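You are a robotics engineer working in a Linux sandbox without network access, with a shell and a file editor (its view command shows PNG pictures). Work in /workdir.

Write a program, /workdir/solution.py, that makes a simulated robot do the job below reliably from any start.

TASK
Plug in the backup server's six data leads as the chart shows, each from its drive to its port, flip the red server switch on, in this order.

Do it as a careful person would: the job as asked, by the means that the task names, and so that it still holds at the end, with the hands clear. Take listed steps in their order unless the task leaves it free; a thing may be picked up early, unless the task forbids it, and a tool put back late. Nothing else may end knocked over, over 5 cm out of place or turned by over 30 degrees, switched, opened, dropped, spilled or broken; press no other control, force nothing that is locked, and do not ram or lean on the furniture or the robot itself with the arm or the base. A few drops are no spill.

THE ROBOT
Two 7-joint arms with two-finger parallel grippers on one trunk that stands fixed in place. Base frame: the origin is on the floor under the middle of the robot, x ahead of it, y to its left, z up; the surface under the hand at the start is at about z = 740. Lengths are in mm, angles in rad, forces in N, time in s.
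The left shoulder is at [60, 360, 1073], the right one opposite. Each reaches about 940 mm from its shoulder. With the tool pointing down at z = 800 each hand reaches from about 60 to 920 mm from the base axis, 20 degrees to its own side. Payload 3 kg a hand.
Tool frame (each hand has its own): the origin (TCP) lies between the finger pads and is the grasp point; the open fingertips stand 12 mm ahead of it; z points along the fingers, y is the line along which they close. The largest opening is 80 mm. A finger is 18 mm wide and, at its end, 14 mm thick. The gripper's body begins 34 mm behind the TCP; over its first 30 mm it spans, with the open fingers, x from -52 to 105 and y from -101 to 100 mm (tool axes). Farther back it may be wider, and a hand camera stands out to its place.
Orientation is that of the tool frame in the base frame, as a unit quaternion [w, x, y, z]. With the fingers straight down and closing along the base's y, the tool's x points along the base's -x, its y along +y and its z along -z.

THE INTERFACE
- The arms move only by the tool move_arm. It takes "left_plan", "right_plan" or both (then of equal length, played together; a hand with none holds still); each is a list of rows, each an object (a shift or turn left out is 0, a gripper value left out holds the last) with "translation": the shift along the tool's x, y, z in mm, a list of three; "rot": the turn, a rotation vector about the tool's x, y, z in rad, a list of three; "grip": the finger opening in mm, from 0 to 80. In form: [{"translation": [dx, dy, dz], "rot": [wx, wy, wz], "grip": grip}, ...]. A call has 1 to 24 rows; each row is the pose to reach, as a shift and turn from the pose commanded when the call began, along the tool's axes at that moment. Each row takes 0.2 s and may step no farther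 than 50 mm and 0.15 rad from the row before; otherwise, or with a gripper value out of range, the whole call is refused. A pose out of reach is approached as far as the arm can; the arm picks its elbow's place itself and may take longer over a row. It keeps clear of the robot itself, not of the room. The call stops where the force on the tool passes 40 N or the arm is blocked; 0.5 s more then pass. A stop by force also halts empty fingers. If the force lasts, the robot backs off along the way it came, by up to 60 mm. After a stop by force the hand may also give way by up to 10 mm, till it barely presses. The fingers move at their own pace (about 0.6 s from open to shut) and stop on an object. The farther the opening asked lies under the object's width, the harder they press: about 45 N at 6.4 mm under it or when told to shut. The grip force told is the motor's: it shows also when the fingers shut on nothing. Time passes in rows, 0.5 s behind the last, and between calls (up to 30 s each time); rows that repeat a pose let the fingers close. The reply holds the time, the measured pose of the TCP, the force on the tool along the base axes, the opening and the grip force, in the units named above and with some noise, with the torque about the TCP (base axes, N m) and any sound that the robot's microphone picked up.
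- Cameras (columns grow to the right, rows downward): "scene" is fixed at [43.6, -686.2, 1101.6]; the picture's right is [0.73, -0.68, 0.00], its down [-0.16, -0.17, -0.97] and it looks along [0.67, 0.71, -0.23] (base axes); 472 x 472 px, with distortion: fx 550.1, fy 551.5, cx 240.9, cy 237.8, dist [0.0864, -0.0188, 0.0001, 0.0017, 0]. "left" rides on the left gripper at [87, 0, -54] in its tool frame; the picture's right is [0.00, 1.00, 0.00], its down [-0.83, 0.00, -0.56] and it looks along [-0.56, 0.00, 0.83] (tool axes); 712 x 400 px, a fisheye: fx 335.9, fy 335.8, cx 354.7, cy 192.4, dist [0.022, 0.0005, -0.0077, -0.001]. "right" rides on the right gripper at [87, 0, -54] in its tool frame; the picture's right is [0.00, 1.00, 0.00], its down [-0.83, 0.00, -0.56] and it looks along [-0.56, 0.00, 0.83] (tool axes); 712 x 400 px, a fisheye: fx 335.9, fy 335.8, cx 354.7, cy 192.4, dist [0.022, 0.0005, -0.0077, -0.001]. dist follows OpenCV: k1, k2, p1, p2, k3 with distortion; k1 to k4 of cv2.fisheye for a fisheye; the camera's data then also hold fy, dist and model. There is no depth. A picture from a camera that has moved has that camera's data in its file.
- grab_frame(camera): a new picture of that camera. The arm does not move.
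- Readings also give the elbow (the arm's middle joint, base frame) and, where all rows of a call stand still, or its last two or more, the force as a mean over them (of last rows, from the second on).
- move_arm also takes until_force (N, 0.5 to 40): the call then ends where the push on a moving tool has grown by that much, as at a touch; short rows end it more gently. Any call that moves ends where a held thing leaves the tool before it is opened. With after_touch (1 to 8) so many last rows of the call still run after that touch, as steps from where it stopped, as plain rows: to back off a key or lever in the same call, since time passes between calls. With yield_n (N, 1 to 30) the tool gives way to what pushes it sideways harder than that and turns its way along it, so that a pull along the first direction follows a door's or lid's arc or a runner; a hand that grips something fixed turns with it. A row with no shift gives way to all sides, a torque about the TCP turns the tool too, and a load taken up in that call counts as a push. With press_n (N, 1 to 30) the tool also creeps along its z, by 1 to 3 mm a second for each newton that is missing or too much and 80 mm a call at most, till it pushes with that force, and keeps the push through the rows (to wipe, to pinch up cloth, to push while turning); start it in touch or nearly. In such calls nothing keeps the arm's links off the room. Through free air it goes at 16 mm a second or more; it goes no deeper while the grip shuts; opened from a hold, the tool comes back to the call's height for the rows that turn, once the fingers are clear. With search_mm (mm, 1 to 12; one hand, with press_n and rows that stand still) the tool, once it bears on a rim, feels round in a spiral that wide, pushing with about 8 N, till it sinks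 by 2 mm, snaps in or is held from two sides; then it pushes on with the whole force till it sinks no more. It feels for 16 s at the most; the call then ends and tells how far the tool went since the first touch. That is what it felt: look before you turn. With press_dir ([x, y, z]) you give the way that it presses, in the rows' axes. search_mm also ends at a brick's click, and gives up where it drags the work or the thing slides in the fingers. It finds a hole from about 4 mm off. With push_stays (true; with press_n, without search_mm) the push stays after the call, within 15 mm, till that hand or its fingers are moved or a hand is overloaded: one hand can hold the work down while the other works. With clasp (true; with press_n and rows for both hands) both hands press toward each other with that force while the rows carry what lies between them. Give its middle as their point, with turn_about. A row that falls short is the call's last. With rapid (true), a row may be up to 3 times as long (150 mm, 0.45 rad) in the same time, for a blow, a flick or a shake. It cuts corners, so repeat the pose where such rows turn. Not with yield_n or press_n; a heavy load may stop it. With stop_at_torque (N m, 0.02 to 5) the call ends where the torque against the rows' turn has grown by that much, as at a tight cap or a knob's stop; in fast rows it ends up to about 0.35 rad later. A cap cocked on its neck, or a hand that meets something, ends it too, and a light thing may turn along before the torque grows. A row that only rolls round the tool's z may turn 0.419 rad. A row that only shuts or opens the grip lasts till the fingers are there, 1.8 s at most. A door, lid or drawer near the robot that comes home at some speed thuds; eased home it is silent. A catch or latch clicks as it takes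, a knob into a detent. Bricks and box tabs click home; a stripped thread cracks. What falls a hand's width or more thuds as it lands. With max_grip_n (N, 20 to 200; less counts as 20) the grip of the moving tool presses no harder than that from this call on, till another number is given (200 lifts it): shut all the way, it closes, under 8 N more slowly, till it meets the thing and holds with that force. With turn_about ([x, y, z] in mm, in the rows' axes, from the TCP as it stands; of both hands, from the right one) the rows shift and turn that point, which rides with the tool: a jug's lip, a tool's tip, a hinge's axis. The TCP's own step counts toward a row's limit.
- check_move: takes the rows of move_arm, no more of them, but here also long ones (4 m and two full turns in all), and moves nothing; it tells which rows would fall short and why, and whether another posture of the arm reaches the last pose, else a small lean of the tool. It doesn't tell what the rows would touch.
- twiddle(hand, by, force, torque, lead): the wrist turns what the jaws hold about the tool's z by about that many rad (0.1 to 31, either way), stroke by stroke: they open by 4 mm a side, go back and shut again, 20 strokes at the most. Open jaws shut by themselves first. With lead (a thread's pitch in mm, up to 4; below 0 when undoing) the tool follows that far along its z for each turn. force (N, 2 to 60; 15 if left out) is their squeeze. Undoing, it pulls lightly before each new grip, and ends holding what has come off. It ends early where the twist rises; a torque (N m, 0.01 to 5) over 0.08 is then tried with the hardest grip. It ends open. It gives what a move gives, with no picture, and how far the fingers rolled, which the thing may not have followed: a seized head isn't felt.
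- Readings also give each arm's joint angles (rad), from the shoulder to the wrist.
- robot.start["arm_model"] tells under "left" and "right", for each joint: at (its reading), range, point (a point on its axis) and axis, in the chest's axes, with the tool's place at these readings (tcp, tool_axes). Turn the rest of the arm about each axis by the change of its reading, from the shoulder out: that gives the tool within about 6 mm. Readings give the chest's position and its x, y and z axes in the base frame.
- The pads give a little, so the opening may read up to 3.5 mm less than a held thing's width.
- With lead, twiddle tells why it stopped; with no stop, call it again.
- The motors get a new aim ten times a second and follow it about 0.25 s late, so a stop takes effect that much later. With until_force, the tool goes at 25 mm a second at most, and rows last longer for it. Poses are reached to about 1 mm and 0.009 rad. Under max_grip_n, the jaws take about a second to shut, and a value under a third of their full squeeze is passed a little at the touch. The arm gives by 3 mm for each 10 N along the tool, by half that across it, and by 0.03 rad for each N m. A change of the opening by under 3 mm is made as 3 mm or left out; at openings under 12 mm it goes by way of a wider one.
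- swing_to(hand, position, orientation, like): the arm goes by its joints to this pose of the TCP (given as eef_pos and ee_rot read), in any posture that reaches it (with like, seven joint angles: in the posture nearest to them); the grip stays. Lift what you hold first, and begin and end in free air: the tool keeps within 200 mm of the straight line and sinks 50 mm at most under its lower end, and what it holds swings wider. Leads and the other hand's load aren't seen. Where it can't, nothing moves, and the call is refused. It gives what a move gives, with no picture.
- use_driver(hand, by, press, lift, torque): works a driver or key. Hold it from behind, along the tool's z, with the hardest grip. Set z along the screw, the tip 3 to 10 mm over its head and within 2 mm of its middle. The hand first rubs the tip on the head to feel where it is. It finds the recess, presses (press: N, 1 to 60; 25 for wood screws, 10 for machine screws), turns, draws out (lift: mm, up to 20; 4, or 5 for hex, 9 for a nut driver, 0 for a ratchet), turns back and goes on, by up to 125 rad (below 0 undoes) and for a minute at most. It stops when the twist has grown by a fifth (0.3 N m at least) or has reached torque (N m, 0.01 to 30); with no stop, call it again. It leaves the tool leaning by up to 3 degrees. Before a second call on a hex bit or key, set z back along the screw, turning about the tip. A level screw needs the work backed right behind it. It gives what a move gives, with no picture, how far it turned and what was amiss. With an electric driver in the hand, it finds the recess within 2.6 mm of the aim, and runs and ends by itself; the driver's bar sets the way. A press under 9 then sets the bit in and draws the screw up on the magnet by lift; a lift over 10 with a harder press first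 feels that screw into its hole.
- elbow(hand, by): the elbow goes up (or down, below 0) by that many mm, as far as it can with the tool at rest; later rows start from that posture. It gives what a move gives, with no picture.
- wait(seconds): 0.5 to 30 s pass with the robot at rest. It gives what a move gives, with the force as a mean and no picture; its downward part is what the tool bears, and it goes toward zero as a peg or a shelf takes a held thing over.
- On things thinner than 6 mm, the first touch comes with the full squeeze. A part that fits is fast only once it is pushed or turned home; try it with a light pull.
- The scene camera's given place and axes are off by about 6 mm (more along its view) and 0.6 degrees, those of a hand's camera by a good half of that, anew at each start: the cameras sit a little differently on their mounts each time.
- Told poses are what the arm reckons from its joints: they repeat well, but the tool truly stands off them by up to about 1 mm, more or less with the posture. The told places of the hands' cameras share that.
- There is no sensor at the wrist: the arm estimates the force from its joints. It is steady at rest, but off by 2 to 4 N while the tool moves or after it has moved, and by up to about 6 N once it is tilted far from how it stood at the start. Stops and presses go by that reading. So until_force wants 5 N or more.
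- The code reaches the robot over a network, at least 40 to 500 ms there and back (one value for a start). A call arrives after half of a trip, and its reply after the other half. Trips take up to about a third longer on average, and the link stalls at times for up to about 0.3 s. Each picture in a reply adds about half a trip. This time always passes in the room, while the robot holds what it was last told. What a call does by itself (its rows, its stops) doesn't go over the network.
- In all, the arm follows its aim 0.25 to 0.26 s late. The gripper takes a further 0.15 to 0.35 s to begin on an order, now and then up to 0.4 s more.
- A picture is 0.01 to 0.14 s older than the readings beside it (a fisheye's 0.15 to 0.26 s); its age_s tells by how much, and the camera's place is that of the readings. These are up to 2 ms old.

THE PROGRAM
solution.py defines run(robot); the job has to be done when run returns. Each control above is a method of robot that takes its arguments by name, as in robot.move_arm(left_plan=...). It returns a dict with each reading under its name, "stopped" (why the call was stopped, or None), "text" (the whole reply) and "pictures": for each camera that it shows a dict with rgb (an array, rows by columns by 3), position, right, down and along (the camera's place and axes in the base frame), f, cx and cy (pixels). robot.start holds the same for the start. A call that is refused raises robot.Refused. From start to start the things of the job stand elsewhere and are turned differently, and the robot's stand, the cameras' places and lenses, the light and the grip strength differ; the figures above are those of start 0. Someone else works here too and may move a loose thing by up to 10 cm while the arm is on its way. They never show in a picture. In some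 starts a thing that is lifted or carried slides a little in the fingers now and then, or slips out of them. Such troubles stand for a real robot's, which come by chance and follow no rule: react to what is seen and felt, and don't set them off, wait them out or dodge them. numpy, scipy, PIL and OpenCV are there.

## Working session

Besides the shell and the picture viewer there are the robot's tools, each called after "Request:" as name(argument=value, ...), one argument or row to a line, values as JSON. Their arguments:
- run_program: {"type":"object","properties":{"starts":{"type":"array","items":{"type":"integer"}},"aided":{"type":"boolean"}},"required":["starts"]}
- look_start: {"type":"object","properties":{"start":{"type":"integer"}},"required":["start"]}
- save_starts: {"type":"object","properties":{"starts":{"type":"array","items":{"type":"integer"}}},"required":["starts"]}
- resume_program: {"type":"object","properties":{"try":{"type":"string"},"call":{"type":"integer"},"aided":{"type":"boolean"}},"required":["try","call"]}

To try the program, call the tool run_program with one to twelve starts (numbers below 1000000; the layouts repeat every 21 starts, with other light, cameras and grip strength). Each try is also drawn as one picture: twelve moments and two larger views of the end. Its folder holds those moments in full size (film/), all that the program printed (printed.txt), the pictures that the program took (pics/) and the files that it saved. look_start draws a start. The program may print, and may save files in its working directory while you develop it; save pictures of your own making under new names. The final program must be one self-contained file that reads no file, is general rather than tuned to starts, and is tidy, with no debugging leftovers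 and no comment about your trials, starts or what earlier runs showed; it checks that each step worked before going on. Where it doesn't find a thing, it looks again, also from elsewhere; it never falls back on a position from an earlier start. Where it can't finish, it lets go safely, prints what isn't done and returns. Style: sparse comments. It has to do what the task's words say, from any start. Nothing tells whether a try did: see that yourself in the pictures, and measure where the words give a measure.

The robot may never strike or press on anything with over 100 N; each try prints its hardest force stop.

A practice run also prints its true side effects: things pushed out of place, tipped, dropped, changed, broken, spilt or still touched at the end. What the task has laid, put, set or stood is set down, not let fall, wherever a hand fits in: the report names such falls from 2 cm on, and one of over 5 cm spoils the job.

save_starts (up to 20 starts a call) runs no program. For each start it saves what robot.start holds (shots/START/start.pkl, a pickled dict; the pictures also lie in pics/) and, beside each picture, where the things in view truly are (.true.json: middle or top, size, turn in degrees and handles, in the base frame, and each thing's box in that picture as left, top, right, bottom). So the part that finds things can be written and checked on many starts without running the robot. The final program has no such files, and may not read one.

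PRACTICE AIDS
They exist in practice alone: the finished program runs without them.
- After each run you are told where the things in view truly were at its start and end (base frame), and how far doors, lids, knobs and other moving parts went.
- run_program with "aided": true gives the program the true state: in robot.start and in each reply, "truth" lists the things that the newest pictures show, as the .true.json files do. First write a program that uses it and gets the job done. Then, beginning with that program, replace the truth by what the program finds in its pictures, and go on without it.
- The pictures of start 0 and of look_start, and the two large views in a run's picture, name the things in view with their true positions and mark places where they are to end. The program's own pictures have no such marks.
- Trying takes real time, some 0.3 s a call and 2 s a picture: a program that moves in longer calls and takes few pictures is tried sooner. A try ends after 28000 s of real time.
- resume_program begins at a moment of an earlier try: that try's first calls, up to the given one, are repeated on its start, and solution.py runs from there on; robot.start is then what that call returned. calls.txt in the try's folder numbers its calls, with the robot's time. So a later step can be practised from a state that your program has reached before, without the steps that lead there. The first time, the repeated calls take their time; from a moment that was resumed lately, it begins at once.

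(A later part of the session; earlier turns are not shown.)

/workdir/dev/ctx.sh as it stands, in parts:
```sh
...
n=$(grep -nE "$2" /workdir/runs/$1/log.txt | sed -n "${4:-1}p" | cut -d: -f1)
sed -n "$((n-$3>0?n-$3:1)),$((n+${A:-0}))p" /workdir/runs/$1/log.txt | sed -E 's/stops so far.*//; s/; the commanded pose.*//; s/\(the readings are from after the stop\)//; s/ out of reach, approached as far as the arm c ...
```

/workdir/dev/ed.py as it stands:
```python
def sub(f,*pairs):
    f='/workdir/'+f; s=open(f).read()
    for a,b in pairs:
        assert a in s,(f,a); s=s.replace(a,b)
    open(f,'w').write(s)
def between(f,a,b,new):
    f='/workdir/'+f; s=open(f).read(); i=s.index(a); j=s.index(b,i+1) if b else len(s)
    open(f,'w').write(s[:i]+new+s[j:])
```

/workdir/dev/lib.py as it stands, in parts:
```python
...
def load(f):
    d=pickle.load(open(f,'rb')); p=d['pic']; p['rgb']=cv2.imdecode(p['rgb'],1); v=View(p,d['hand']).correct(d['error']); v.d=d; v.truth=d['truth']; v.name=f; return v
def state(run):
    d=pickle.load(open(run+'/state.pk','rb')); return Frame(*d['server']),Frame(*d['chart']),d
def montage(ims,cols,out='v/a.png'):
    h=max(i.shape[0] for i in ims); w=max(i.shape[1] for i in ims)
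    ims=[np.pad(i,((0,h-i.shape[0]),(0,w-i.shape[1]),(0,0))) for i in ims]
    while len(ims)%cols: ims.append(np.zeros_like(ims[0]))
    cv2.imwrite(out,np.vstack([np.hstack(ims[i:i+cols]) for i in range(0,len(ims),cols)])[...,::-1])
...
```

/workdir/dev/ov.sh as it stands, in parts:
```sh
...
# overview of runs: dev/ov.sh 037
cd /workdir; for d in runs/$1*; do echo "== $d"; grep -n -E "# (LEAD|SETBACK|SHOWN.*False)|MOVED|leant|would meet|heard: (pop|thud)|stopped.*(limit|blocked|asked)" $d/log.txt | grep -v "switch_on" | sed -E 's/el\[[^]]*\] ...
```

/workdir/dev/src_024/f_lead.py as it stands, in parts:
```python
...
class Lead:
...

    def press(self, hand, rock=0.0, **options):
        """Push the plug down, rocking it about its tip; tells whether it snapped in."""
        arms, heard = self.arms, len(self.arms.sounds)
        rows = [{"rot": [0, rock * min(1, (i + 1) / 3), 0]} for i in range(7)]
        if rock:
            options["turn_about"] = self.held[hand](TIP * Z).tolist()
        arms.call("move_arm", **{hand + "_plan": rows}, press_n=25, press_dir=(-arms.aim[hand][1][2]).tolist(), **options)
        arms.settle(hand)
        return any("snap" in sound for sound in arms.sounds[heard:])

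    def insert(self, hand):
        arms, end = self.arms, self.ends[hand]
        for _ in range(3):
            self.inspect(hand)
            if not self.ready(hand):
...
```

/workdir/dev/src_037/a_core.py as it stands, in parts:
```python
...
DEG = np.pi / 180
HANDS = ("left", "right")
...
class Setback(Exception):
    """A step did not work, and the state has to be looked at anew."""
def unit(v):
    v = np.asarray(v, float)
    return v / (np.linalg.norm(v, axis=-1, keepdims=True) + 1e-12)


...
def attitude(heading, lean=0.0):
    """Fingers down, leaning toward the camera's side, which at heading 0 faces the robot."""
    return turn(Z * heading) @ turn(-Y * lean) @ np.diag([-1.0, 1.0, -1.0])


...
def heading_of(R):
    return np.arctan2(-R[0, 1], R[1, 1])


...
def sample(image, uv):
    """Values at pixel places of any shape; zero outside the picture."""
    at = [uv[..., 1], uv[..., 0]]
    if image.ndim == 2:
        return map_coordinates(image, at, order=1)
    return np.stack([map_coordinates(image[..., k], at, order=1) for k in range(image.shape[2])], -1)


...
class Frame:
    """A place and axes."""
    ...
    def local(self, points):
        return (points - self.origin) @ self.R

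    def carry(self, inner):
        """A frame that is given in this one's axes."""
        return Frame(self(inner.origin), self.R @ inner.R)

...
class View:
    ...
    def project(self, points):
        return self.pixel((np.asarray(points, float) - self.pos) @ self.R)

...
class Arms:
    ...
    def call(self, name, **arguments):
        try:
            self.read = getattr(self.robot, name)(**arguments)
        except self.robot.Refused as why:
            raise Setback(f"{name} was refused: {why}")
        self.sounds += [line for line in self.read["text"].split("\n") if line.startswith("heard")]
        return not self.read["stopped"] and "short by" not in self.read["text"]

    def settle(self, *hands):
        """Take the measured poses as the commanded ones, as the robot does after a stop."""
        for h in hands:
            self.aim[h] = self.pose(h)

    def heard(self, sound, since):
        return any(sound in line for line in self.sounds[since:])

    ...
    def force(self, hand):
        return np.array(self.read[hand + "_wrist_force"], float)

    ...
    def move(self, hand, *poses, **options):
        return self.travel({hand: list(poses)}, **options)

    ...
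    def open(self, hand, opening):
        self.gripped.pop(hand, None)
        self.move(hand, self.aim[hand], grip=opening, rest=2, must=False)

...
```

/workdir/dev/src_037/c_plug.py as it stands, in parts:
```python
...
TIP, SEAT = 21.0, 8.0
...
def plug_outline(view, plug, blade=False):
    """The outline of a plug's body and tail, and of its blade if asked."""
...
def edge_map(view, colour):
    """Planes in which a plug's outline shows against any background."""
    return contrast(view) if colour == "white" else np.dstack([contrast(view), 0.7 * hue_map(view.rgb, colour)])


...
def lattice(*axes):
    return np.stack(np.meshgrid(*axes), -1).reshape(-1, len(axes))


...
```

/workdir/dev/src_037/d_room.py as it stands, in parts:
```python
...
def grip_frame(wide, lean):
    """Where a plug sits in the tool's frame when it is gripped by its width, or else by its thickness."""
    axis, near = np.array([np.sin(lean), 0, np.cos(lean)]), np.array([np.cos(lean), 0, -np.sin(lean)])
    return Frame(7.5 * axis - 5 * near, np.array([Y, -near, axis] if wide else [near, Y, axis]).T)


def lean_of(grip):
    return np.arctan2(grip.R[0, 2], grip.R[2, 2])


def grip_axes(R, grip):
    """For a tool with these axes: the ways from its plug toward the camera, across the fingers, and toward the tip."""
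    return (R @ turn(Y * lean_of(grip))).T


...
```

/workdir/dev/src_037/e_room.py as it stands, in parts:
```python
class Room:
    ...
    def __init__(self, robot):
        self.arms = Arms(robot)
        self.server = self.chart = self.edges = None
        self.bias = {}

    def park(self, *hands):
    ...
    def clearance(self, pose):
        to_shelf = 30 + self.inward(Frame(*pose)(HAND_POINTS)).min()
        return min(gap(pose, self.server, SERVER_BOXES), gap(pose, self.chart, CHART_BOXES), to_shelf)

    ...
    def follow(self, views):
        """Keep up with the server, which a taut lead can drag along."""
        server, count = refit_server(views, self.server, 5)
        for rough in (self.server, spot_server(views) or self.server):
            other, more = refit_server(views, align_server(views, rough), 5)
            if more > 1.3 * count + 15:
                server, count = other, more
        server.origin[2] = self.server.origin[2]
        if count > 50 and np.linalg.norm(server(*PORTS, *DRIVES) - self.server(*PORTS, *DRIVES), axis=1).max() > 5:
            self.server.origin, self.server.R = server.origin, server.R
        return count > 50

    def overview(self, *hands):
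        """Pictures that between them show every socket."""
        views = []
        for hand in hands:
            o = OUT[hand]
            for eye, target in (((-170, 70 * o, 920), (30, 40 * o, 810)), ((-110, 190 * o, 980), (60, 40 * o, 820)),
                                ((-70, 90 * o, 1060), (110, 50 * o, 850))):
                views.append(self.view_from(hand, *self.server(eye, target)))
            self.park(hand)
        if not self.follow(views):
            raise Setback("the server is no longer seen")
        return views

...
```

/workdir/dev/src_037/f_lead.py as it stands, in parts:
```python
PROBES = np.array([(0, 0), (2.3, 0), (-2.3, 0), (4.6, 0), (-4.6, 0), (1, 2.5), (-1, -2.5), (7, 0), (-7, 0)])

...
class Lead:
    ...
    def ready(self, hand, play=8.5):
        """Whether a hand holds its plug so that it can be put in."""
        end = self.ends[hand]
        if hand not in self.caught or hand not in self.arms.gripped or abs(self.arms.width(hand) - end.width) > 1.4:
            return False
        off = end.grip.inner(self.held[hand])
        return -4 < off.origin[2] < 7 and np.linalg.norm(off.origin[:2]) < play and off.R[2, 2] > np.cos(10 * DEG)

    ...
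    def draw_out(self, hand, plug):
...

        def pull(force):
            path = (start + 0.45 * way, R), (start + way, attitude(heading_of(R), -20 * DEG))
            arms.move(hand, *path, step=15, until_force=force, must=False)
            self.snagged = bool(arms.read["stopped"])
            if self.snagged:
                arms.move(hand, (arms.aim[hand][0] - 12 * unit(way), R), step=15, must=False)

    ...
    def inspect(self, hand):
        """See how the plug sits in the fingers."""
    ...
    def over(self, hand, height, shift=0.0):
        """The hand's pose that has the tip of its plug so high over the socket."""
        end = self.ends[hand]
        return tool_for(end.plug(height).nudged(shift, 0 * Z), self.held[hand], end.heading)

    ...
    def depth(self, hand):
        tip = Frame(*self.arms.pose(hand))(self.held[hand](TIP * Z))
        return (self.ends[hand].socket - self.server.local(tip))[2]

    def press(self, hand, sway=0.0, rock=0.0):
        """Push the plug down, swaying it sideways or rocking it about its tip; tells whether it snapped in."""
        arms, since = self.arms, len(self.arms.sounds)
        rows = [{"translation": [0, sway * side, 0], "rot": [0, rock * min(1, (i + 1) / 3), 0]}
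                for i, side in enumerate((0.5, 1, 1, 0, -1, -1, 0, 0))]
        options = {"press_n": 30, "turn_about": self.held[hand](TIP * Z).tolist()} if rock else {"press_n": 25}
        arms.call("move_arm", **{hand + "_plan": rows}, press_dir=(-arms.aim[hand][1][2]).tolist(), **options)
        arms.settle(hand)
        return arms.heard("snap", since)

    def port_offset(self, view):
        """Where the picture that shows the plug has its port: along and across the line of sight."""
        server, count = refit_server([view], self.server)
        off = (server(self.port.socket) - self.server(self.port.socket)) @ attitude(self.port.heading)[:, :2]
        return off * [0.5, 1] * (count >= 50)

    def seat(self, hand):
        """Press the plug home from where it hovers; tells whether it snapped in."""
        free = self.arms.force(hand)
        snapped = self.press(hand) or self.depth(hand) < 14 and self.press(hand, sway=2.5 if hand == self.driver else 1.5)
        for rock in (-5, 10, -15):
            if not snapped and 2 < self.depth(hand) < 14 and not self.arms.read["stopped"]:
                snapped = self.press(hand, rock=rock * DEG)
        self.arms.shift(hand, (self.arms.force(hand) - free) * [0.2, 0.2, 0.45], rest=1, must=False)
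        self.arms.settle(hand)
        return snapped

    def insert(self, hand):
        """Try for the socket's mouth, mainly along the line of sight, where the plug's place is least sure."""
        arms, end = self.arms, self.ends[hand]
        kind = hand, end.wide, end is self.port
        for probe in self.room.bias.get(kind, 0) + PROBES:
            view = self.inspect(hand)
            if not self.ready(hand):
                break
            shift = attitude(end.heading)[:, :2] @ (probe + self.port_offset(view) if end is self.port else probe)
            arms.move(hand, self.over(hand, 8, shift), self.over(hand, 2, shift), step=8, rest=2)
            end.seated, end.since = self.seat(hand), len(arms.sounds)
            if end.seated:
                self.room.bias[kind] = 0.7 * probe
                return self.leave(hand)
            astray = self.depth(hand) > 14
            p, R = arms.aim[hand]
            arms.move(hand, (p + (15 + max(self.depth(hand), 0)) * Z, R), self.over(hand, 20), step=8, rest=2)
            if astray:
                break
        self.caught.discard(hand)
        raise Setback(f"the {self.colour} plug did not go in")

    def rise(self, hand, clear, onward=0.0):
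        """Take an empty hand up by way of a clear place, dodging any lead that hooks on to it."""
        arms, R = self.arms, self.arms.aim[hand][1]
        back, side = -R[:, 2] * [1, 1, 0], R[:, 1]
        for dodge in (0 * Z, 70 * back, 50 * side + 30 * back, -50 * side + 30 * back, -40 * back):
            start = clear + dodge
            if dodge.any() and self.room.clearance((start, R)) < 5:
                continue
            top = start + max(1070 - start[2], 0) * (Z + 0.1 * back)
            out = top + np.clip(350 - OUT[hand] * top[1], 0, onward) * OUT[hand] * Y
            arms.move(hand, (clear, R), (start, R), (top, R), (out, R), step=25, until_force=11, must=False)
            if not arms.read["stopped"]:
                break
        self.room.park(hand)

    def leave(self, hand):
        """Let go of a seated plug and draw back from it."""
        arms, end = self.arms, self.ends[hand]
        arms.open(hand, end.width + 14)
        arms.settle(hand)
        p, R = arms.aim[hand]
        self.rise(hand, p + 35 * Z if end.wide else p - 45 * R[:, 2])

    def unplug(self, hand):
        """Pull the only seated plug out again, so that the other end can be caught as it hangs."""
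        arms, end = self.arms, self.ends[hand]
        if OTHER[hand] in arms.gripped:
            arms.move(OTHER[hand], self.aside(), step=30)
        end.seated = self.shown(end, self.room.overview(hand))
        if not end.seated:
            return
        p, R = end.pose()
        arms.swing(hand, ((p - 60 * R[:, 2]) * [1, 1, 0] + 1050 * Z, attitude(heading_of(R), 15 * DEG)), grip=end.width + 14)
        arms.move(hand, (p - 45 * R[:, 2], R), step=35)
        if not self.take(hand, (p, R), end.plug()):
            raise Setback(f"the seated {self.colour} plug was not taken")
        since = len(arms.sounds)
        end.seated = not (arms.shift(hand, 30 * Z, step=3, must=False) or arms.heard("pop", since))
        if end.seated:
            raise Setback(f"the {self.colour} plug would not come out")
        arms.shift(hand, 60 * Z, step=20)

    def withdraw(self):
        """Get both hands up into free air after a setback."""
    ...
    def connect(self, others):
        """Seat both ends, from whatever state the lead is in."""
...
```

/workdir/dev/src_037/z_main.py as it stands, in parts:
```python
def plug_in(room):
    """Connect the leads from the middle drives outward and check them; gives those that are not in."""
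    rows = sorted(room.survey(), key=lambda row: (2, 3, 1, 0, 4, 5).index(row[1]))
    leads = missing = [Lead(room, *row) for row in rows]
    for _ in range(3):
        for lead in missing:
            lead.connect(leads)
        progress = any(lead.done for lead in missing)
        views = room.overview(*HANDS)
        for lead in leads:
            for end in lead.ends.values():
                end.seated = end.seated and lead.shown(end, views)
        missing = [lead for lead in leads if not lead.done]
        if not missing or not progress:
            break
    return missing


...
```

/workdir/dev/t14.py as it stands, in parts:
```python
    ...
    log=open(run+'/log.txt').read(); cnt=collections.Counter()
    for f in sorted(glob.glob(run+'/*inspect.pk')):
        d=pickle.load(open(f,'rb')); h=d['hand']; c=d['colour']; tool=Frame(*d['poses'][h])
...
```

```bash
cd /workdir && for d in runs/036_start10 runs/036_start13; do grep -E "draw_out" $d/log.txt | sed -E 's/stops so far.*//; s/; the commanded pose.*//; s/el\[[^]]*\]//' | cut -c1-200; echo; done; grep -h -E "draw_out move" runs/03[47]*/log.txt | grep -v stopped | sed -E 's/stops so far.*//; s/el\[[^]]*\]//' | cut -c1-130 | head -40
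```

```text
  55.3 rdraw_out move l p[445  55 763] hd-24 ln0 w16.1 F[1 0 1]  q[ 0.6  0.5  0.1  2.4 -0.1  0.3  0.3] 
  60.8 rdraw_out move l p[394 153 764] hd-24 ln0 w16.1 F[ 1 -1  2]  q[ 0.5  0.3  0.   2.7 -0.1  0.1  0.2] stopped in row 9 (left hand): the force on the tool changed by as much as was asked
  61.5 rdraw_out move l p[399 142 762] hd-24 ln0 w16.1 F[0 0 0]  q[ 0.5  0.4  0.   2.7 -0.1  0.1  0.2] 
  65.4 rdraw_out swin r p[ 569   58 1022] hd-176 ln0 w80.0 F[ 1 -1  1]  q[ 0.6  0.4  0.1  1.7 -0.   1.1 -2.5] 
  66.8 rdraw_out move r p[ 568   58 1021] hd-176 ln0 w11.5 F[ 2 -1  1]  q[ 0.6  0.4  0.1  1.7 -0.   1.1 -2.5] 
  69.0 rdraw_out move r p[568  58 801] hd-176 ln0 w11.5 F[ 2 -1  0]  q[ 0.6  0.7  0.1  1.8 -0.1  0.7 -2.5] 
  70.9 rdraw_out move r p[568  58 782] hd-176 ln0 w11.5 F[ 3 -1  1]  q[ 0.6  0.8  0.1  1.8 -0.1  0.6 -2.5] 
  72.3 rdraw_out move r p[568  59 781] hd-176 ln0 w3.9 F[3 0 1]  q[ 0.6  0.8  0.1  1.8 -0.1  0.6 -2.5] 
  76.8 rdraw_out move r p[576  58 816] hd-176 ln7 w3.9 F[  4  -1 -23]  q[ 0.6  0.7  0.1  1.6 -0.   0.9 -2.5] 
  84.2 rdraw_out move l p[319 292 763] hd-24 ln20 w16.1 F[-1 -2  2]  q[ 0.3  0.2 -0.   2.9 -0.1  0.4 -0. ] 
  87.0 rdraw_out move r p[570  59 794] hd-176 ln3 w3.9 F[ -1   0 -18]  q[ 0.6  0.7  0.1  1.7 -0.1  0.7 -2.5] 
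  89.7 rdraw_out move r p[568  59 784] hd-176 ln0 w3.9 F[4 0 1]  q[ 0.6  0.7  0.1  1.8 -0.1  0.6 -2.5] 
  91.9 rdraw_out move r p[568  59 784] hd-176 ln0 w12.0 F[ 2 -2  1]  q[ 0.6  0.7  0.1  1.8 -0.1  0.6 -2.5] 

  51.1 rdraw_out move l p[496 121 763] hd-29 ln0 w15.9 F[-1  0 -1]  q[ 0.5  0.5  0.   2.4 -0.   0.3  0. ] 
  54.2 rdraw_out move l p[458 156 763] hd-29 ln0 w15.9 F[ 0 -1  0]  q[ 0.4  0.4  0.   2.5 -0.1  0.2  0. ] stopped in row 5 (left hand): the force on the tool changed by as much as was asked
  55.0 rdraw_out move l p[467 148 763] hd-29 ln0 w15.9 F[-1  0  0]  q[ 0.4  0.4  0.   2.5 -0.1  0.2  0. ] 
  58.8 rdraw_out swin r p[ 632   80 1022] hd178 ln0 w80.1 F[-2 -1  0]  q[ 0.6  0.6  0.1  1.3 -0.   1.2 -2.4] 
  60.4 rdraw_out move r p[ 632   80 1021] hd178 ln0 w11.7 F[-2 -1  1]  q[ 0.6  0.6  0.1  1.3 -0.   1.2 -2.4] 
  63.0 rdraw_out move r p[632  79 801] hd178 ln0 w11.7 F[-1 -1  0]  q[ 0.4  0.9  0.4  1.4 -0.4  0.9 -2.2] 
  65.0 rdraw_out move r p[632  80 781] hd178 ln0 w11.7 F[-1  0  0]  q[ 0.3  1.   0.4  1.4 -0.4  0.8 -2.2] 
  66.5 rdraw_out move r p[632  80 781] hd178 ln0 w3.9 F[0 3 0]  q[ 0.3  1.   0.4  1.4 -0.4  0.8 -2.2] 
  71.1 rdraw_out move r p[638  78 815] hd178 ln7 w3.9 F[  0  -4 -20]  q[ 0.3  1.   0.5  1.3 -0.4  1.1 -2.3] 
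  79.8 rdraw_out move l p[321 288 764] hd-28 ln20 w15.9 F[1 0 0]  q[ 0.3  0.2 -0.1  2.9 -0.1  0.4 -0.1] 
  82.5 rdraw_out move r p[634  80 793] hd178 ln3 w3.9 F[ -3   1 -20]  q[ 0.3  1.   0.4  1.4 -0.4  0.9 -2.3] 
  85.2 rdraw_out move r p[632  80 783] hd178 ln1 w3.9 F[ 1  3 -3]  q[ 0.3  1.   0.4  1.4 -0.5  0.8 -2.2] 
  87.6 rdraw_out move r p[631  80 783] hd178 ln1 w12.0 F[0 0 0]  q[ 0.3  1.   0.4  1.4 -0.5  0.8 -2.2] 

 612.7 rdraw_out move l p[320 434 766] hd-7 ln20 w15.8 F[0 0 0]  q[-0.   0.2 -0.2  2.9 -0.2  0.4 -0.2] 
 976.8 pdraw_out move r p[ 320 -228  766] hd4 ln20 w15.8 F[ 1 -1 -1]  q[0.2 0.2 0.2 2.8 0.2 0.4 0.2] 
 514.1 rdraw_out move r p[ 631   79 1022] hd-2 ln0 w12.0 F[0 0 1]  q[ 0.7  0.6 -0.1  1.3  0.1  1.2  0.7] 
 517.2 rdraw_out move r p[632  79 801] hd-2 ln0 w12.0 F[0 0 1]  q[ 0.2  1.   0.5  1.4 -0.6  0.9  1. ] 
 519.1 rdraw_out move r p[632  79 782] hd-2 ln0 w12.0 F[-1  1  1]  q[ 0.2  1.   0.5  1.4 -0.6  0.9  1. ] 
 520.5 rdraw_out move r p[632  80 782] hd-2 ln0 w3.9 F[0 4 1]  q[ 0.2  1.   0.5  1.4 -0.6  0.9  1. ] 
 524.0 rdraw_out move r p[632  79 793] hd-2 ln5 w3.9 F[ -3   2 -21]  q[ 0.2  1.   0.6  1.3 -0.5  1.   0.9] 
 527.9 rdraw_out move r p[630  79 782] hd-2 ln1 w3.9 F[ -8   0 -11]  q[ 0.2  1.   0.5  1.4 -0.6  0.9  1. ] 
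 530.3 rdraw_out move r p[630  79 782] hd-2 ln0 w12.0 F[-1  1  1]  q[ 0.2  1.   0.5  1.4 -0.6  0.9  1. ] 
 547.0 rdraw_out move l p[437 178 768] hd-29 ln7 w26.1 F[ 0 -1  0]  q[ 0.4  0.4  0.   2.6 -0.1  0.4  0. ] 
1055.1 pdraw_out move r p[ 320 -401  767] hd18 ln20 w15.9 F[ 1 -1  0]  q[ 0.1  0.2 -0.2  2.9 -0.3  0.4 -0.2] 
 911.9 pdraw_out move r p[ 319 -508  764] hd29 ln20 w2.2 F[ 4  2 -1]  q[ 0.1  0.3 -0.5  2.8 -0.5  0.3 -0.4] 
 762.0 ydraw_out move r p[ 521 -666  766] hd73 ln20 w16.9 F[0 0 0]  q[-0.1  0.6 -0.4  2.2 -0.3  0.3 -1.4] 
2183.9 ydraw_out move r p[ 319 -323  766] hd-25 ln20 w16.9 F[-2  1  0]  q[-0.3  0.2  0.3  2.9  0.3  0.4  0.2] 
2380.2 wdraw_out move l p[594 259 766] hd-104 ln20 w16.1 F[ 2 -2  2]  q[ 0.6  0.6 -0.4  2.2 -0.3  0.4 -1.2] 
 616.4 ydraw_out move r p[ 320 -454  766] hd31 ln20 w16.1 F[-3  0 -1]  q[ 0.2  0.2 -0.5  2.9 -0.5  0.3 -0.3] 
 903.5 rdraw_out move l p[320 224 766] hd1 ln20 w16.1 F[1 0 1]  q[0.2 0.2 0.3 2.8 0.2 0.4 0.2] 
1498.0 pdraw_out move r p[ 397 -365  766] hd12 ln20 w16.1 F[-1 -1  0]  q[-0.   0.3  0.   2.7 -0.2  0.5 -0.1] 
1531.2 pdraw_out move r p[ 454 -198  762] hd1 ln0 w16.0 F[ 1  0 -1]  q[ 0.4  0.4  0.   2.6 -0.   0.2  0.4] 
1539.0 pdraw_out move r p[ 381 -286  764] hd1 ln0 w16.0 F[1 0 2]  q[ 0.2  0.3  0.   2.9 -0.1 -0.   0.2] 
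1544.6 pdraw_out move l p[ 586 -202 1021] hd-178 ln0 w12.0 F[-2 -1 -2]  q[ 0.8  0.8  0.   1.  -0.   1.4 -2.3] 
1547.2 pdraw_out move l p[ 586 -202  800] hd-177 ln0 w12.0 F[-2 -1  0]  q[ 0.8  1.1  0.   1.1 -0.   1.  -2.3] 
1549.7 pdraw_out move l p[ 586 -202  781] hd-177 ln0 w12.0 F[-2  1 -1]  q[ 0.8  1.1  0.   1.1 -0.   1.  -2.3] 
1551.7 pdraw_out move l p[ 586 -202  781] hd-177 ln0 w3.8 F[-1 -1 -1]  q[ 0.8  1.1  0.   1.1 -0.   1.  -2.3] 
1556.7 pdraw_out move l p[ 588 -200  802] hd-178 ln8 w3.8 F[ -5  -5 -24]  q[ 0.7  1.2  0.1  0.9  0.   1.2 -2.3] 
1559.9 pdraw_out move r p[ 400 -264  764] hd1 ln0 w16.0 F[-1 -2  9]  q[ 0.3  0.3  0.   2.8 -0.   0.   0.3] 
1568.5 pdraw_out move r p[ 370 -299  764] hd1 ln1 w16.0 F[ 0 -1  6]  q[ 0.2  0.3  0.   2.9 -0.1 -0.   0.2] 
1572.1 pdraw_out move l p[ 588 -201  798] hd-177 ln3 w0.0 F[-1  0 -1]  q[ 0.8  1.1  0.1  1.  -0.   1.1 -2.3] 
1575.7 pdraw_out move l p[ 586 -202  786] hd-177 ln1 w0.0 F[-2  4 15]  q[ 0.8  1.1  0.1  1.1 -0.1  0.9 -2.2] 
1578.3 pdraw_out move l p[ 586 -202  786] hd-177 ln1 w12.0 F[-2  1 -2]  q[ 0.8  1.1  0.1  1.1 -0.1  1.  -2.2] 
1597.6 pdraw_out move r p[ 371 -299  763] hd1 ln1 w26.0 F[1 0 1]  q[ 0.2  0.3  0.   2.9 -0.1 -0.   0.2] 
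1755.0 pdraw_out move r p[ 373 -284  763] hd-7 ln0 w16.0 F[2 0 1]  q[ 0.2  0.3 -0.   2.9 -0.  -0.   0.4] 
1766.2 pdraw_out move r p[ 320 -534  763] hd-6 ln20 w16.0 F[2 1 1]  q[-0.5  0.3 -0.1  2.7 -0.3  0.5 -0.2] 
 388.6 ydraw_out move r p[ 506 -303  763] hd31 ln0 w16.1 F[-1  0  0]  q[ 0.1  0.4  0.   2.5 -0.   0.2 -0.4] 
 398.8 ydraw_out move r p[ 320 -455  763] hd31 ln20 w16.1 F[-2  1  0]  q[ 0.2  0.2 -0.5  2.9 -0.4  0.3 -0.4] 
 619.9 rdraw_out move l p[488 120 762] hd0 ln0 w16.1 F[0 0 0]  q[ 0.4  0.5  0.1  2.4 -0.1  0.3  0.6] 
 628.5 rdraw_out move l p[320 226 763] hd0 ln20 w16.1 F[ 2 -1  2]  q[0.1 0.2 0.3 2.8 0.1 0.4 0.3] 
1505.2 pdraw_out move r p[ 632 -316  763] hd12 ln0 w16.1 F[-1  0  0]  q[-0.   0.6  0.1  2.1 -0.1  0.4 -0.1] 
1515.4 pdraw_out move r p[ 397 -365  763] hd12 ln20 w16.1 F[-1 -1  0]  q[-0.   0.3  0.   2.7 -0.2  0.5 -0.1] 
```

```bash
cd /workdir && python3 - <<'EOF'
exec(open('dev/ed.py').read())
F='src/f_lead.py'
sub(F,
("PROBES = np.array([(0, 0), (2.3, 0), (-2.3, 0), (4.6, 0), (-4.6, 0), (1, 2.5), (-1, -2.5), (7, 0), (-7, 0)])",
 "PROBES = np.array([(0, 0), (3, 0), (-3, 0), (6.5, 0), (-6.5, 0), (0, 1), (0, -1)])"),
("""        def pull(force):
            path = (start + 0.45 * way, R), (start + way, attitude(heading_of(R), -20 * DEG))
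            arms.move(hand, *path, step=15, until_force=force, must=False)
""","""        # The lean keeps the wrist from its stretched posture, where forces read wrongly.
        leaning = attitude(heading_of(R), -20 * DEG)
        early, late = (start + 0.25 * way, leaning), (start + 0.45 * way, R)

        def pull(via, force):
            arms.move(hand, via, (start + way, leaning), step=15, until_force=force, must=False)
"""),
("        pull(7)\n","        pull(early if self.room.clearance(early) > 8 else late, 7)\n"),
("pull(9)","pull(late, 9)"),
("""        arms.move(hand, (p - 45 * R[:, 2], R), step=35)
        if not self.take""","""        arms.move(hand, (p - 24 * R[:, 2], R), step=30, until_force=15)
        if not self.take"""),
("""        arms.shift(hand, 60 * Z, step=20)

    def withdraw""","""        if not arms.shift(hand, 150 * Z, step=20, until_force=11, must=False) and arms.read["stopped"]:
            arms.move(hand, (p + 25 * Z, R), step=20, until_force=15, must=False)
            arms.open(hand, end.width + 14)
            raise Setback(f"the hand hooked a lead while it pulled the {self.colour} plug")

    def withdraw"""),
)
between(F,"    def press(self","    def port_offset",'''    def press(self, hand, rock=0.0, **options):
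        """Push the plug down, rocking it about its tip if asked, and ease off again; tells whether it snapped in."""
        arms, since = self.arms, len(self.arms.sounds)
        free = arms.force(hand)
        rows = [{"rot": [0, rock * min(1, (i + 1) / 3), 0]} for i in range(8)]
        if rock:
            options["turn_about"] = self.held[hand](TIP * Z).tolist()
        arms.call("move_arm", **{hand + "_plan": rows}, press_dir=(-arms.aim[hand][1][2]).tolist(), **options)
        arms.settle(hand)
        arms.shift(hand, (arms.force(hand) - free) * [0.2, 0.2, 0.3], rest=1, must=False)
        arms.settle(hand)
        return arms.heard("snap", since)

''')
between(F,"    def seat(self","    def rise(",'''    def seat(self, hand):
        """Press the plug home from where it hovers, feeling for the mouth if need be; tells whether it snapped in."""
        across = self.server.R[:, 1]
        start = self.arms.aim[hand][0] @ across
        snapped = self.press(hand, press_n=25) or self.depth(hand) < 14 and self.press(hand, press_n=28, search_mm=2.5)
        for rock in (-5, 10, -15):
            if not snapped and 2 < self.depth(hand) < 14 and abs(self.arms.aim[hand][0] @ across - start) < 5:
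                snapped = self.press(hand, rock * DEG, press_n=30)
        return snapped

    def recheck(self, hand):
        """Inspect the held plug; where it seems to have slid, look again against another background."""
        arms, before, (p, R) = self.arms, self.held[hand], self.arms.aim[hand]
        view = self.inspect(hand)
        if np.linalg.norm(self.held[hand].origin - before.origin) > 3:
            arms.move(hand, (p - 40 * R[:, 2], R), step=15, rest=2)
            self.held[hand] = before
            self.inspect(hand)
            arms.move(hand, self.over(hand, 20), step=15)
        return view

    def insert(self, hand):
        """Try for the socket's mouth, mainly along the line of sight, where the plug's place is least sure."""
        arms, end = self.arms, self.ends[hand]
        for probe in PROBES:
            view = self.recheck(hand)
            if not self.ready(hand, 12):
                break
            shift = attitude(end.heading)[:, :2] @ (probe + self.port_offset(view) if end is self.port else probe)
            arms.move(hand, self.over(hand, 8, shift), self.over(hand, 2, shift), step=8, rest=2)
            end.seated, end.since = self.seat(hand), len(arms.sounds)
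            if end.seated:
                return self.leave(hand)
            astray = self.depth(hand) > 14
            p, R = arms.aim[hand]
            arms.move(hand, (p + (15 + max(self.depth(hand), 0)) * Z, R), self.over(hand, 20), step=8, rest=2)
            if astray:
                break
        self.caught.discard(hand)
        raise Setback(f"the {self.colour} plug did not go in")

''')
sub('src/e_room.py',("        self.bias = {}\n",""),
("""        server.origin[2] = self.server.origin[2]
        if count > 50 and np.linalg""","""        if count < 50:
            raise Setback("the server is no longer seen in its place")
        server.origin[2] = self.server.origin[2]
        if np.linalg"""),
("        return count > 50\n",""),
("""        if not self.follow(views):
            raise Setback("the server is no longer seen")
""","        self.follow(views)\n"))
sub('src/z_main.py',("""            lead.connect(leads)
""","""            lead.connect(leads)
            if not lead.done:
                room.overview(*HANDS)
"""))
EOF
grep -n "astray\|ready(" src/f_lead.py; sed -n 1,200p runs/037_start9/log.txt | grep -c . ; sed -n 640,700p runs/037_start9/log.txt | grep -E "HELD|AROUND|HANG|to_drive|to_port|PRESS" | sed -E 's/stops so far.*//; s/el\[[^]]*\]//' | cut -c1-170
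```

```text
56:    def ready(self, hand, play=8.5):
338:            unready = [h for h in holders if not self.ready(h, 6)]
428:            if not self.ready(hand, 12):
435:            astray = self.depth(hand) > 14
438:            if astray:
535:                if self.drive.seated and not self.port.seated and not self.ready(self.porter):
200
 978.0 wto_drive move r p[ 774 -173 1016] hd90 ln20 w16.2 F[-1  0  1]  q[-0.1  0.6  0.3  1.4  0.2  1.1 -1.4] 
 981.7 wto_drive move r p[ 775 -173  906] hd76 ln50 w16.2 F[-1  1  2]  q[-0.3  0.8  0.6  1.6  0.7  0.7 -1.8] 
   # HELD 167 right off [-0.1 -1.   0.1] lean 50 w 16.2 True d[-1.7 -1.9 -1.3] yaw0 tilt0/1
   # PRESS right {} True depth 9.8
1003.3 wto_port move l p[ 590  -40 1019] hd-14 ln10 w12.0 F[1 0 0]  q[-1.4 -0.9  1.8  1.8  0.9  1.1 -0.1] 
1005.5 wto_port move l p[590 -40 879] hd-14 ln47 w12.0 F[ 1 -2 -1]  q[-1.4 -1.1  2.1  1.9  1.9  0.1 -0.8] 
1007.7 wto_port move l p[657 -57 828] hd-14 ln47 w12.0 F[ 0 -1  2]  q[-1.6 -1.3  2.2  1.6  1.9  0.2 -0.7] 
   # HELD 169 left off [2.7 0.  0.9] lean 47 w 12.0 True d[ 9.4 -1.7 -0.3] yaw-0 tilt0/3
   # PRESS left {} False depth -0.2
   # PRESS left {'sway': 1.5} False depth -0.1
   # HELD 170 left off [3.3 0.2 0.4] lean 47 w 12.0 True d[ 9.3 -1.3 -0.9] yaw-0 tilt0/4
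   # PRESS left {} False depth -0.7
   # PRESS left {'sway': 1.5} False depth -0.7
   # HELD 171 left off [4.5 0.  0.6] lean 47 w 12.0 True d[ 7.6 -1.8 -1. ] yaw-0 tilt0/4
   # PRESS left {} False depth 0.1
   # PRESS left {'sway': 1.5} False depth 0.2
   # HELD 172 left off [5.  0.1 0.2] lean 47 w 12.0 True d[ 6.9 -0.9 -0.8] yaw0 tilt0/4
   # PRESS left {} False depth -0.5
   # PRESS left {'sway': 1.5} False depth -0.4
   # HELD 173 left off [5.4 0.  0. ] lean 47 w 12.0 True d[ 7.1 -1.2 -0.3] yaw-0 tilt1/5
   # PRESS left {} False depth 0.0
   # PRESS left {'sway': 1.5} False depth 0.1
   # HELD 174 left off [ 6.7 -0.1  0.5] lean 47 w 12.0 True d[ 6.  -0.9 -1.2] yaw-0 tilt0/5
```

```bash
cd /workdir && sed -n 560,641p runs/037_start9/log.txt | grep -E "HELD|AROUND|HANG|to_drive|to_port|PRESS|TWIST|catch" | sed -E 's/stops so far.*//; s/el\[[^]]*\]//' | cut -c1-170
```

```text
   # HANG 144 [-10.  31.   3.] d[-1.7  0.9 -1.3] yaw-1 tilt2/2 bend [ 6.  1. -0.]
   # TWIST 36
 889.6 wcatch move l p[ 385   36 1281] hd-54 ln0 w2.1 F[ 0  0 -1]  q[ 0.6 -0.3  0.1  1.8  0.   1.6 -0.2] 
   # HANG 147 [1. 0. 0.] d[-1.5 -0.6 -1.2] yaw-2 tilt2/2 bend [ 4.  3. -0.]
   # TWIST 0
 899.4 wcatch swin r p[422 -45 936] hd115 ln52 w50.2 F[-2 -1  3]  q[ 0.1  0.1  0.4  2.4  1.1  1.  -2.4] 
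 900.2 wcatch move r p[422 -45 936] hd115 ln52 w50.2 F[-2  0  2]  q[ 0.1  0.1  0.3  2.4  1.1  1.  -2.4] 
 902.5 wcatch move r p[402  -4 937] hd114 ln53 w50.2 F[-1 -1  1]  q[ 0.2  0.1  0.4  2.4  1.2  0.9 -2.3] 
   # AROUND 149 moved [2.8 0.2 0.3] d[-0.8 -3.2 -1.9] yaw-3 tilt3/2
 904.6 wcatch move r p[402  -4 937] hd114 ln53 w16.2 F[-1 -1  1]  q[ 0.2  0.1  0.4  2.4  1.2  0.9 -2.3] 
   # HELD 150 right off [-0.1 -1.7  0.1] lean 50 w 16.2 True d[-0.5 -3.3 -1.6] yaw1 tilt3/2
 917.7 wcatch swin l p[ 430  200 1010] hd-120 ln35 w50.2 F[2 0 2]  q[ 0.1 -0.2  0.   2.5  0.6  1.2 -2.3] 
 918.5 wcatch move l p[ 430  200 1010] hd-120 ln35 w50.2 F[2 0 2]  q[ 0.1 -0.2  0.   2.5  0.6  1.2 -2.3] 
   # HANG 156 [ 5. -7. -4.] d[-0.1  1.6 -0.4] yaw2 tilt15/15 bend [ -1. -17.   4.]
   # TWIST -96
 946.4 wcatch move r p[ 343  -16 1259] hd18 ln0 w16.2 F[-2 -1  0]  q[-0.4 -0.7  0.9  1.9  0.5  1.7  0.1] 
 949.4 wcatch move r p[ 341   11 1253] hd-6 ln0 w16.2 F[-2  1  0]  q[-0.5 -0.7  1.   1.9  0.6  1.7  0.5] 
   # HANG 159 [ 3. -3.  5.] d[-0.1  0.8 -0.4] yaw2 tilt15/14 bend [-18.  -1.   5.]
   # TWIST 0
 959.0 wcatch swin l p[407  47 942] hd-92 ln49 w50.2 F[ 1 -1  3]  q[ 0.6 -0.  -0.1  2.5  1.3  0.9 -2. ] 
 959.8 wcatch move l p[407  47 942] hd-92 ln49 w50.2 F[ 1 -1  2]  q[ 0.6 -0.  -0.1  2.5  1.3  0.9 -2. ] 
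 963.2 wcatch move l p[405   2 942] hd-94 ln50 w50.2 F[ 1 -1  2]  q[-0.1  0.1  0.8  2.5  1.3  0.8 -2. ] 
   # AROUND 161 moved [-11.1   3.8   1.6] d[  3.2 -12.9   2. ] yaw26 tilt14/14
 965.5 wcatch move l p[407 -10 940] hd-92 ln49 w50.2 F[-1  1  2]  q[-0.5  0.1  1.1  2.5  1.3  0.7 -1.9] 
   # AROUND 162 moved [ 1.9 -0.   2.9] d[  2.5 -11.   -0.8] yaw26 tilt14/14
 967.3 wcatch move l p[406  -8 937] hd-92 ln49 w50.2 F[1 0 3]  q[-0.5  0.1  1.1  2.5  1.3  0.7 -2. ] 
   # AROUND 163 moved [ 0.2 -0.1 -0.5] d[  2.6 -10.8  -0.3] yaw26 tilt14/14
 969.2 wcatch move l p[406  -8 937] hd-92 ln49 w12.0 F[1 0 3]  q[-0.5  0.1  1.1  2.5  1.3  0.7 -2. ] 
   # HELD 164 left off [ 1.4 -0.1  0.9] lean 47 w 12.0 True d[ -1.2 -10.5  -0.2] yaw0 tilt14/14
 972.4 wto_drive move l p[400  50 960] hd-100 ln48 w12.0 F[0 1 3]  q[-0.5 -0.2  1.   2.6  1.4  1.  -2.3] 
 972.4 wto_drive move r p[ 400  -67 1200] hd90 ln0 w16.2 F[-1  0 -1]  q[-0.1 -0.5  0.7  2.1  0.3  1.4 -1.1] 
 974.3 wto_drive move l p[ 399  110 1090] hd-90 ln25 w12.0 F[ 1 -1  1]  q[-0.5 -0.8  0.8  2.5  1.   1.3 -1.7] 
 974.3 wto_drive move r p[ 400 -111 1090] hd90 ln25 w16.2 F[-2  0  1]  q[ 0.  -0.6  0.5  2.6  0.8  1.  -1.5] 
 978.0 wto_drive move l p[ 742   48 1039] hd-90 ln0 w12.0 F[0 0 0]  q[-2.2 -0.9  2.1  1.1  0.8  1.5 -1.4] 
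 978.0 wto_drive move r p[ 774 -173 1016] hd90 ln20 w16.2 F[-1  0  1]  q[-0.1  0.6  0.3  1.4  0.2  1.1 -1.4] 
```

```bash
cd /workdir && ls runs/037_start9/1[56]*.pk | tr '\n' ' '; cat > dev/t30.py <<'EOF'
exec(open('/workdir/dev/lib.py').read())
vs=[load(glob.glob(f'runs/037_start9/{n}*.pk')[0]) for n in (157,158,159,160,161,164)]
ims=[]
for v in vs:
    t=[t for t in v.truth if t['name']=='white plug']; t=min(t,key=lambda t:t['centre'][2]); print(v.name,t['centre'],t['yaw'],t['tilt'])
    c=v.project(np.array(t['centre'],float)); h=90; x0,y0=np.clip((c-h).astype(int),0,np.array(v.rgb.shape[1::-1])-2*h)
    ims.append(cv2.resize(v.rgb[y0:y0+2*h,x0:x0+2*h][::-1,::-1],None,fx=2.5,fy=2.5,interpolation=cv2.INTER_CUBIC))
montage(ims,3)
EOF
python3 dev/t30.py
```

```text
runs/037_start9/150r_winspect.pk runs/037_start9/151l_whanging.pk runs/037_start9/152l_whanging.pk runs/037_start9/153l_whanging.pk runs/037_start9/154l_whanging.pk runs/037_start9/155l_whanging.pk runs/037_start9/156l_whanging.pk runs/037_start9/157l_whanging.pk runs/037_start9/158l_whanging.pk runs/037_start9/159l_whanging.pk runs/037_start9/160l_wcatch.pk runs/037_start9/161l_wbetween_fingers.pk runs/037_start9/162l_wbetween_fingers.pk runs/037_start9/163l_wbetween_fingers.pk runs/037_start9/164l_winspect.pk runs/037_start9/165l_wto_drive.pk runs/037_start9/166r_wto_drive.pk runs/037_start9/167r_winspect.pk runs/037_start9/168l_wto_port.pk runs/037_start9/169l_winspect.pk runs/037_start9/157l_whanging.pk [403.0, -4.0, 935.0] 86.0 14
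runs/037_start9/158l_whanging.pk [403.0, -4.0, 935.0] 86.0 14
runs/037_start9/159l_whanging.pk [403.0, -4.0, 935.0] 86.0 14
runs/037_start9/160l_wcatch.pk [402.0, -2.0, 930.0] 62.0 14
runs/037_start9/161l_wbetween_fingers.pk [402.0, -2.0, 930.0] 62.0 14
runs/037_start9/164l_winspect.pk [405.0, -1.0, 929.0] 88.0 14
```

View /workdir/v/a.png

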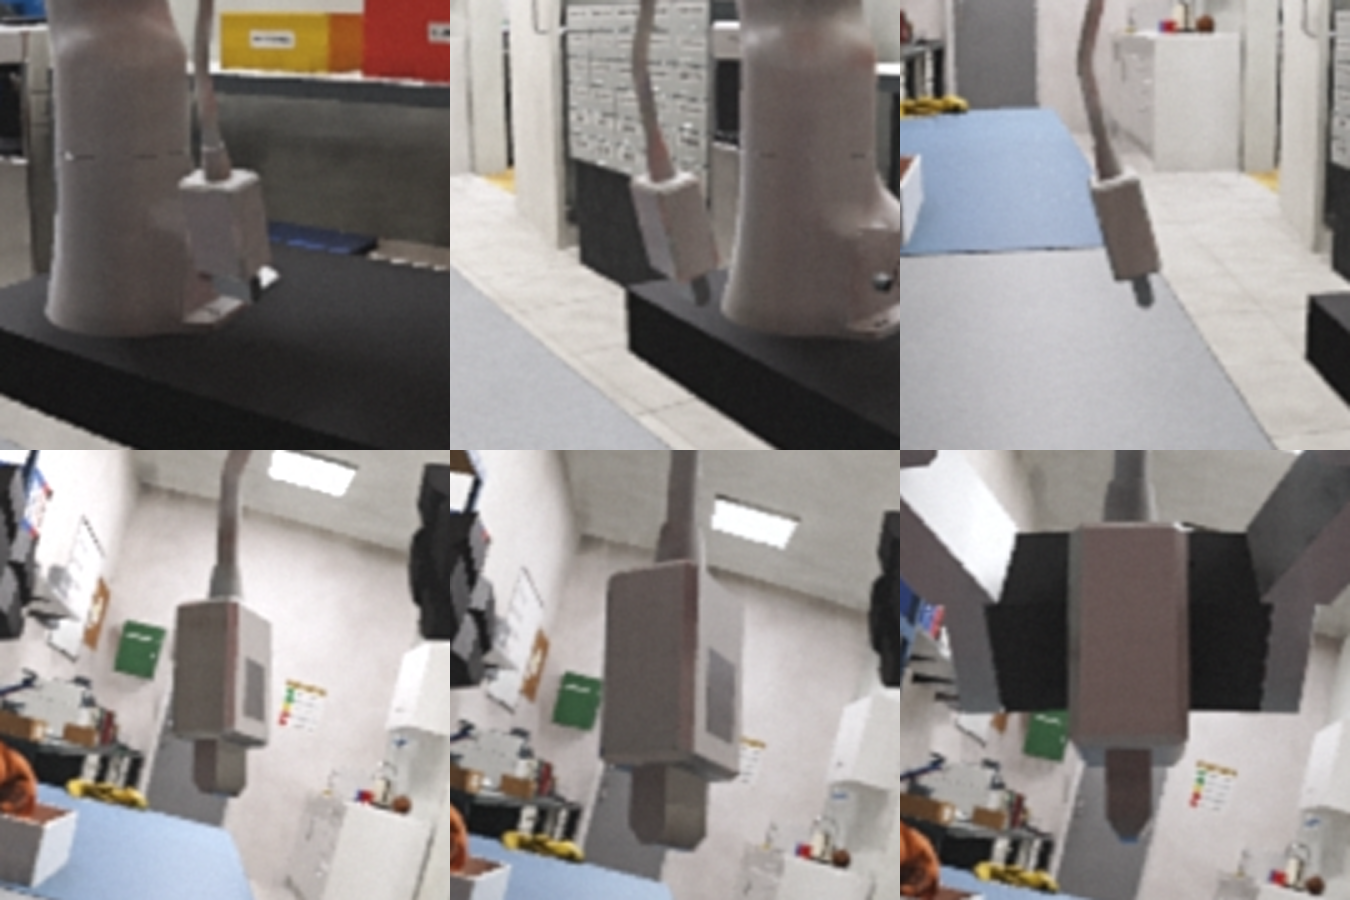

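```bash
cd /workdir && cat > dev/t31.py <<'EOF'
exec(open('/workdir/dev/lib.py').read())
import collections
def inspect(view,colour,held,wide,tool,depths,pen):
    image=edge_map(view,colour)
    plug = tool.carry(Frame(held.origin * [1, 0, 1], grip_frame(wide, lean_of(held)).R))
    def clear_of_pads(points):
        x, y, z = tool.local(points).T
        return (abs(y) < 4) | ((z + 54) / (87 - x) > 66 / 78 + 0.02)
    ray, axes = unit(plug.origin - view.pos), grip_axes(tool.R, held)
    lat=lattice(depths, np.arange(-1, 1.1, 0.5), np.arange(-8, 8.1, 0.5))
    shifts = lat @ [ray, axes[1], axes[2]]
    points, normals = plug_outline(view, plug, True)
    shown = clear_of_pads(points)
    uv, normals = view.project(points[shown] + shifts[:, None]), normals[shown]
    drop = sample(image, uv - normals) - sample(image, uv + normals)
    score = (np.sqrt(np.minimum(np.linalg.norm(drop, axis=-1), 1.5)) + 2 * drop[..., 3:].sum(-1)).mean(1)-0.01*abs(lat[:,2])
    return plug,ray,lat,shifts,score,image,clear_of_pads
rows=[]
for run in sorted(glob.glob('runs/03[47]_*')):
    S,C,d=state(run)
    for f in sorted(glob.glob(run+'/*inspect.pk'))[::2]:
        v=load(f); h=v.hand; col=v.d['colour']
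        ts=[t for t in v.truth or [] if t['name']==col+' plug']
        if not ts: continue
        tool=Frame(*v.d['poses'][h]); held=Frame(*v.d['held'][h]); wide=v.d['wide'][h]
        c=tool(held.origin); t=min(ts,key=lambda t:np.linalg.norm(t['centre']-c))
        if np.linalg.norm(t['centre']-c)>20: continue
        plug,ray,lat,shifts,score,image,keep=inspect(v,col,held,wide,tool,np.arange(-14,14.1,2),0)
        true=(np.array(t['centre'])-plug.origin)@ray
        prof=np.array([score[lat[:,0]==k].max() for k in np.arange(-14,14.1,2)])
        rows.append((f,col,wide,true,prof))
pickle.dump(rows,open('dev/t31.pk','wb'))
ks=np.arange(-14,14.1,2)
by=collections.defaultdict(list)
for f,col,wide,true,prof in rows: by[col,wide].append((ks[prof.argmax()]-true,-true))
for k,v in sorted(by.items()):
    v=np.array(v); print(k,len(v),'single view err',np.percentile(v[:,0],[0,10,50,90,100]).round(1),'prior err',np.percentile(v[:,1],[0,10,50,90,100]).round(1))
for f,col,wide,true,prof in rows:
    gain=prof.max()-prof[6:9].max()
    if gain>0.03 or abs(true)>4.5: print(f,wide,'true',round(true,1),'best',ks[prof.argmax()],'gain',round(gain,3),'top',round(prof.max(),2))
EOF
time python3 dev/t31.py
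```

```text
('blue', False) 23 single view err [-5.2 -0.1  4.6  8.   9.7] prior err [-0.3  0.2  1.9  3.3  4.5]
('blue', True) 14 single view err [-8.7 -4.   2.3  3.3  5. ] prior err [-1.6 -1.2 -0.6  0.9  1. ]
('green', False) 29 single view err [-8.9 -3.9  2.   5.3  7.4] prior err [-0.6  0.1  1.4  2.6  3.1]
('green', True) 13 single view err [-1.3 -1.1  0.8  1.9  2.7] prior err [-1.2 -0.9  0.7  2.5  2.9]
('purple', False) 3 single view err [0.3 0.6 1.5 6.7 8. ] prior err [1.5 1.6 2.  2.3 2.3]
('purple', True) 2 single view err [-5.5 -5.2 -3.7 -2.2 -1.8] prior err [-1.5 -1.4 -0.7  0.   0.2]
('red', False) 32 single view err [-9.3 -3.2  1.4  5.   7.1] prior err [-3.2 -1.7 -0.   2.8  4.3]
('red', True) 11 single view err [-4.9 -1.4 -0.7  1.2  4. ] prior err [-1.4 -1.  -0.6  1.2  2. ]
('white', False) 32 single view err [-13.8  -2.2   0.5   4.5   5.8] prior err [-2.6 -1.2  0.7  7.2 11.7]
('white', True) 11 single view err [-14.6  -7.   -2.8  -0.7   1.6] prior err [-3.6 -3.6 -2.5 -0.4  0.4]
('yellow', False) 19 single view err [-16.6 -13.2  -0.9   2.2   3.9] prior err [-3.  -2.4 -1.   0.9  1.4]
('yellow', True) 20 single view err [-4.7 -1.7 -0.   2.5  3.7] prior err [-1.7 -1.1  0.2  1.4  1.7]
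runs/034_start13/050l_binspect.pk False true -2.4 best 4.0 gain 0.034 top 1.78
runs/034_start13/062r_binspect.pk True true 1.3 best 4.0 gain 0.067 top 1.35
runs/034_start13/088r_yinspect.pk False true 2.1 best 6.0 gain 0.038 top 1.57
runs/034_start3/123r_rinspect.pk False true 1.2 best 6.0 gain 0.093 top 1.61
runs/034_start4/024r_ginspect.pk False true -1.3 best -8.0 gain 0.272 top 1.1
runs/034_start4/062r_binspect.pk True true -1.0 best -6.0 gain 0.19 top 0.9
runs/034_start4/143r_rinspect.pk False true -0.7 best -10.0 gain 0.122 top 0.71
runs/034_start4/180r_winspect.pk True true 1.0 best -6.0 gain 0.084 top 0.77
runs/034_start4/304r_yinspect.pk False true 1.0 best -12.0 gain 0.208 top 0.81
runs/034_start6/100l_yinspect.pk True true -1.3 best -6.0 gain 0.078 top 1.43
runs/034_start6/126l_rinspect.pk True true -1.1 best -6.0 gain 0.039 top 1.15
runs/034_start9/024r_ginspect.pk False true -2.3 best -4.0 gain 0.038 top 1.14
runs/034_start9/037l_ginspect.pk False true -2.1 best 4.0 gain 0.037 top 1.49
runs/034_start9/180l_rinspect.pk False true -1.6 best 4.0 gain 0.034 top 1.65
runs/034_start9/186l_rinspect.pk False true -2.4 best 4.0 gain 0.04 top 1.7
runs/034_start9/227r_winspect.pk True true 2.6 best -12.0 gain 0.056 top 0.72
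runs/037_start16/052l_binspect.pk False true -2.3 best 4.0 gain 0.094 top 1.74
runs/037_start16/067l_binspect.pk False true -2.1 best 4.0 gain 0.044 top 1.66
runs/037_start18/056l_binspect.pk False true -2.4 best 6.0 gain 0.127 top 1.68
runs/037_start19/041r_ginspect.pk False true -1.3 best 6.0 gain 0.06 top 1.38
runs/037_start19/072l_binspect.pk False true -1.9 best 4.0 gain 0.061 top 1.66
runs/037_start19/090r_yinspect.pk False true 0.7 best -4.0 gain 0.077 top 1.74
runs/037_start4/026r_ginspect.pk False true -1.1 best -10.0 gain 0.327 top 0.95
runs/037_start4/052l_binspect.pk False true -0.1 best 4.0 gain 0.033 top 1.59
runs/037_start4/073r_binspect.pk True true 0.7 best -8.0 gain 0.39 top 1.1
runs/037_start4/098r_yinspect.pk False true 0.2 best -14.0 gain 0.212 top 0.98
runs/037_start7/026r_ginspect.pk False true -0.7 best 4.0 gain 0.076 top 1.38
runs/037_start7/125r_rinspect.pk False true 0.7 best -4.0 gain 0.085 top 1.44
runs/037_start8/052l_binspect.pk False true -1.3 best 6.0 gain 0.097 top 1.53
runs/037_start9/035l_ginspect.pk False true -1.4 best 6.0 gain 0.044 top 1.45
runs/037_start9/124l_rinspect.pk False true 0.9 best 8.0 gain 0.13 top 1.76
runs/037_start9/164l_winspect.pk False true -11.7 best -6.0 gain 0.036 top 1.05
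runs/037_start9/169l_winspect.pk False true -10.6 best -6.0 gain 0.067 top 1.01
runs/037_start9/171l_winspect.pk False true -8.8 best -10.0 gain 0.001 top 0.98
runs/037_start9/173l_winspect.pk False true -7.3 best -6.0 gain 0.007 top 1.0
runs/037_start9/175l_winspect.pk False true -5.8 best 0.0 gain 0.0 top 0.99
real	0m10.584s
user	0m10.191s
sys	0m0.409s
```

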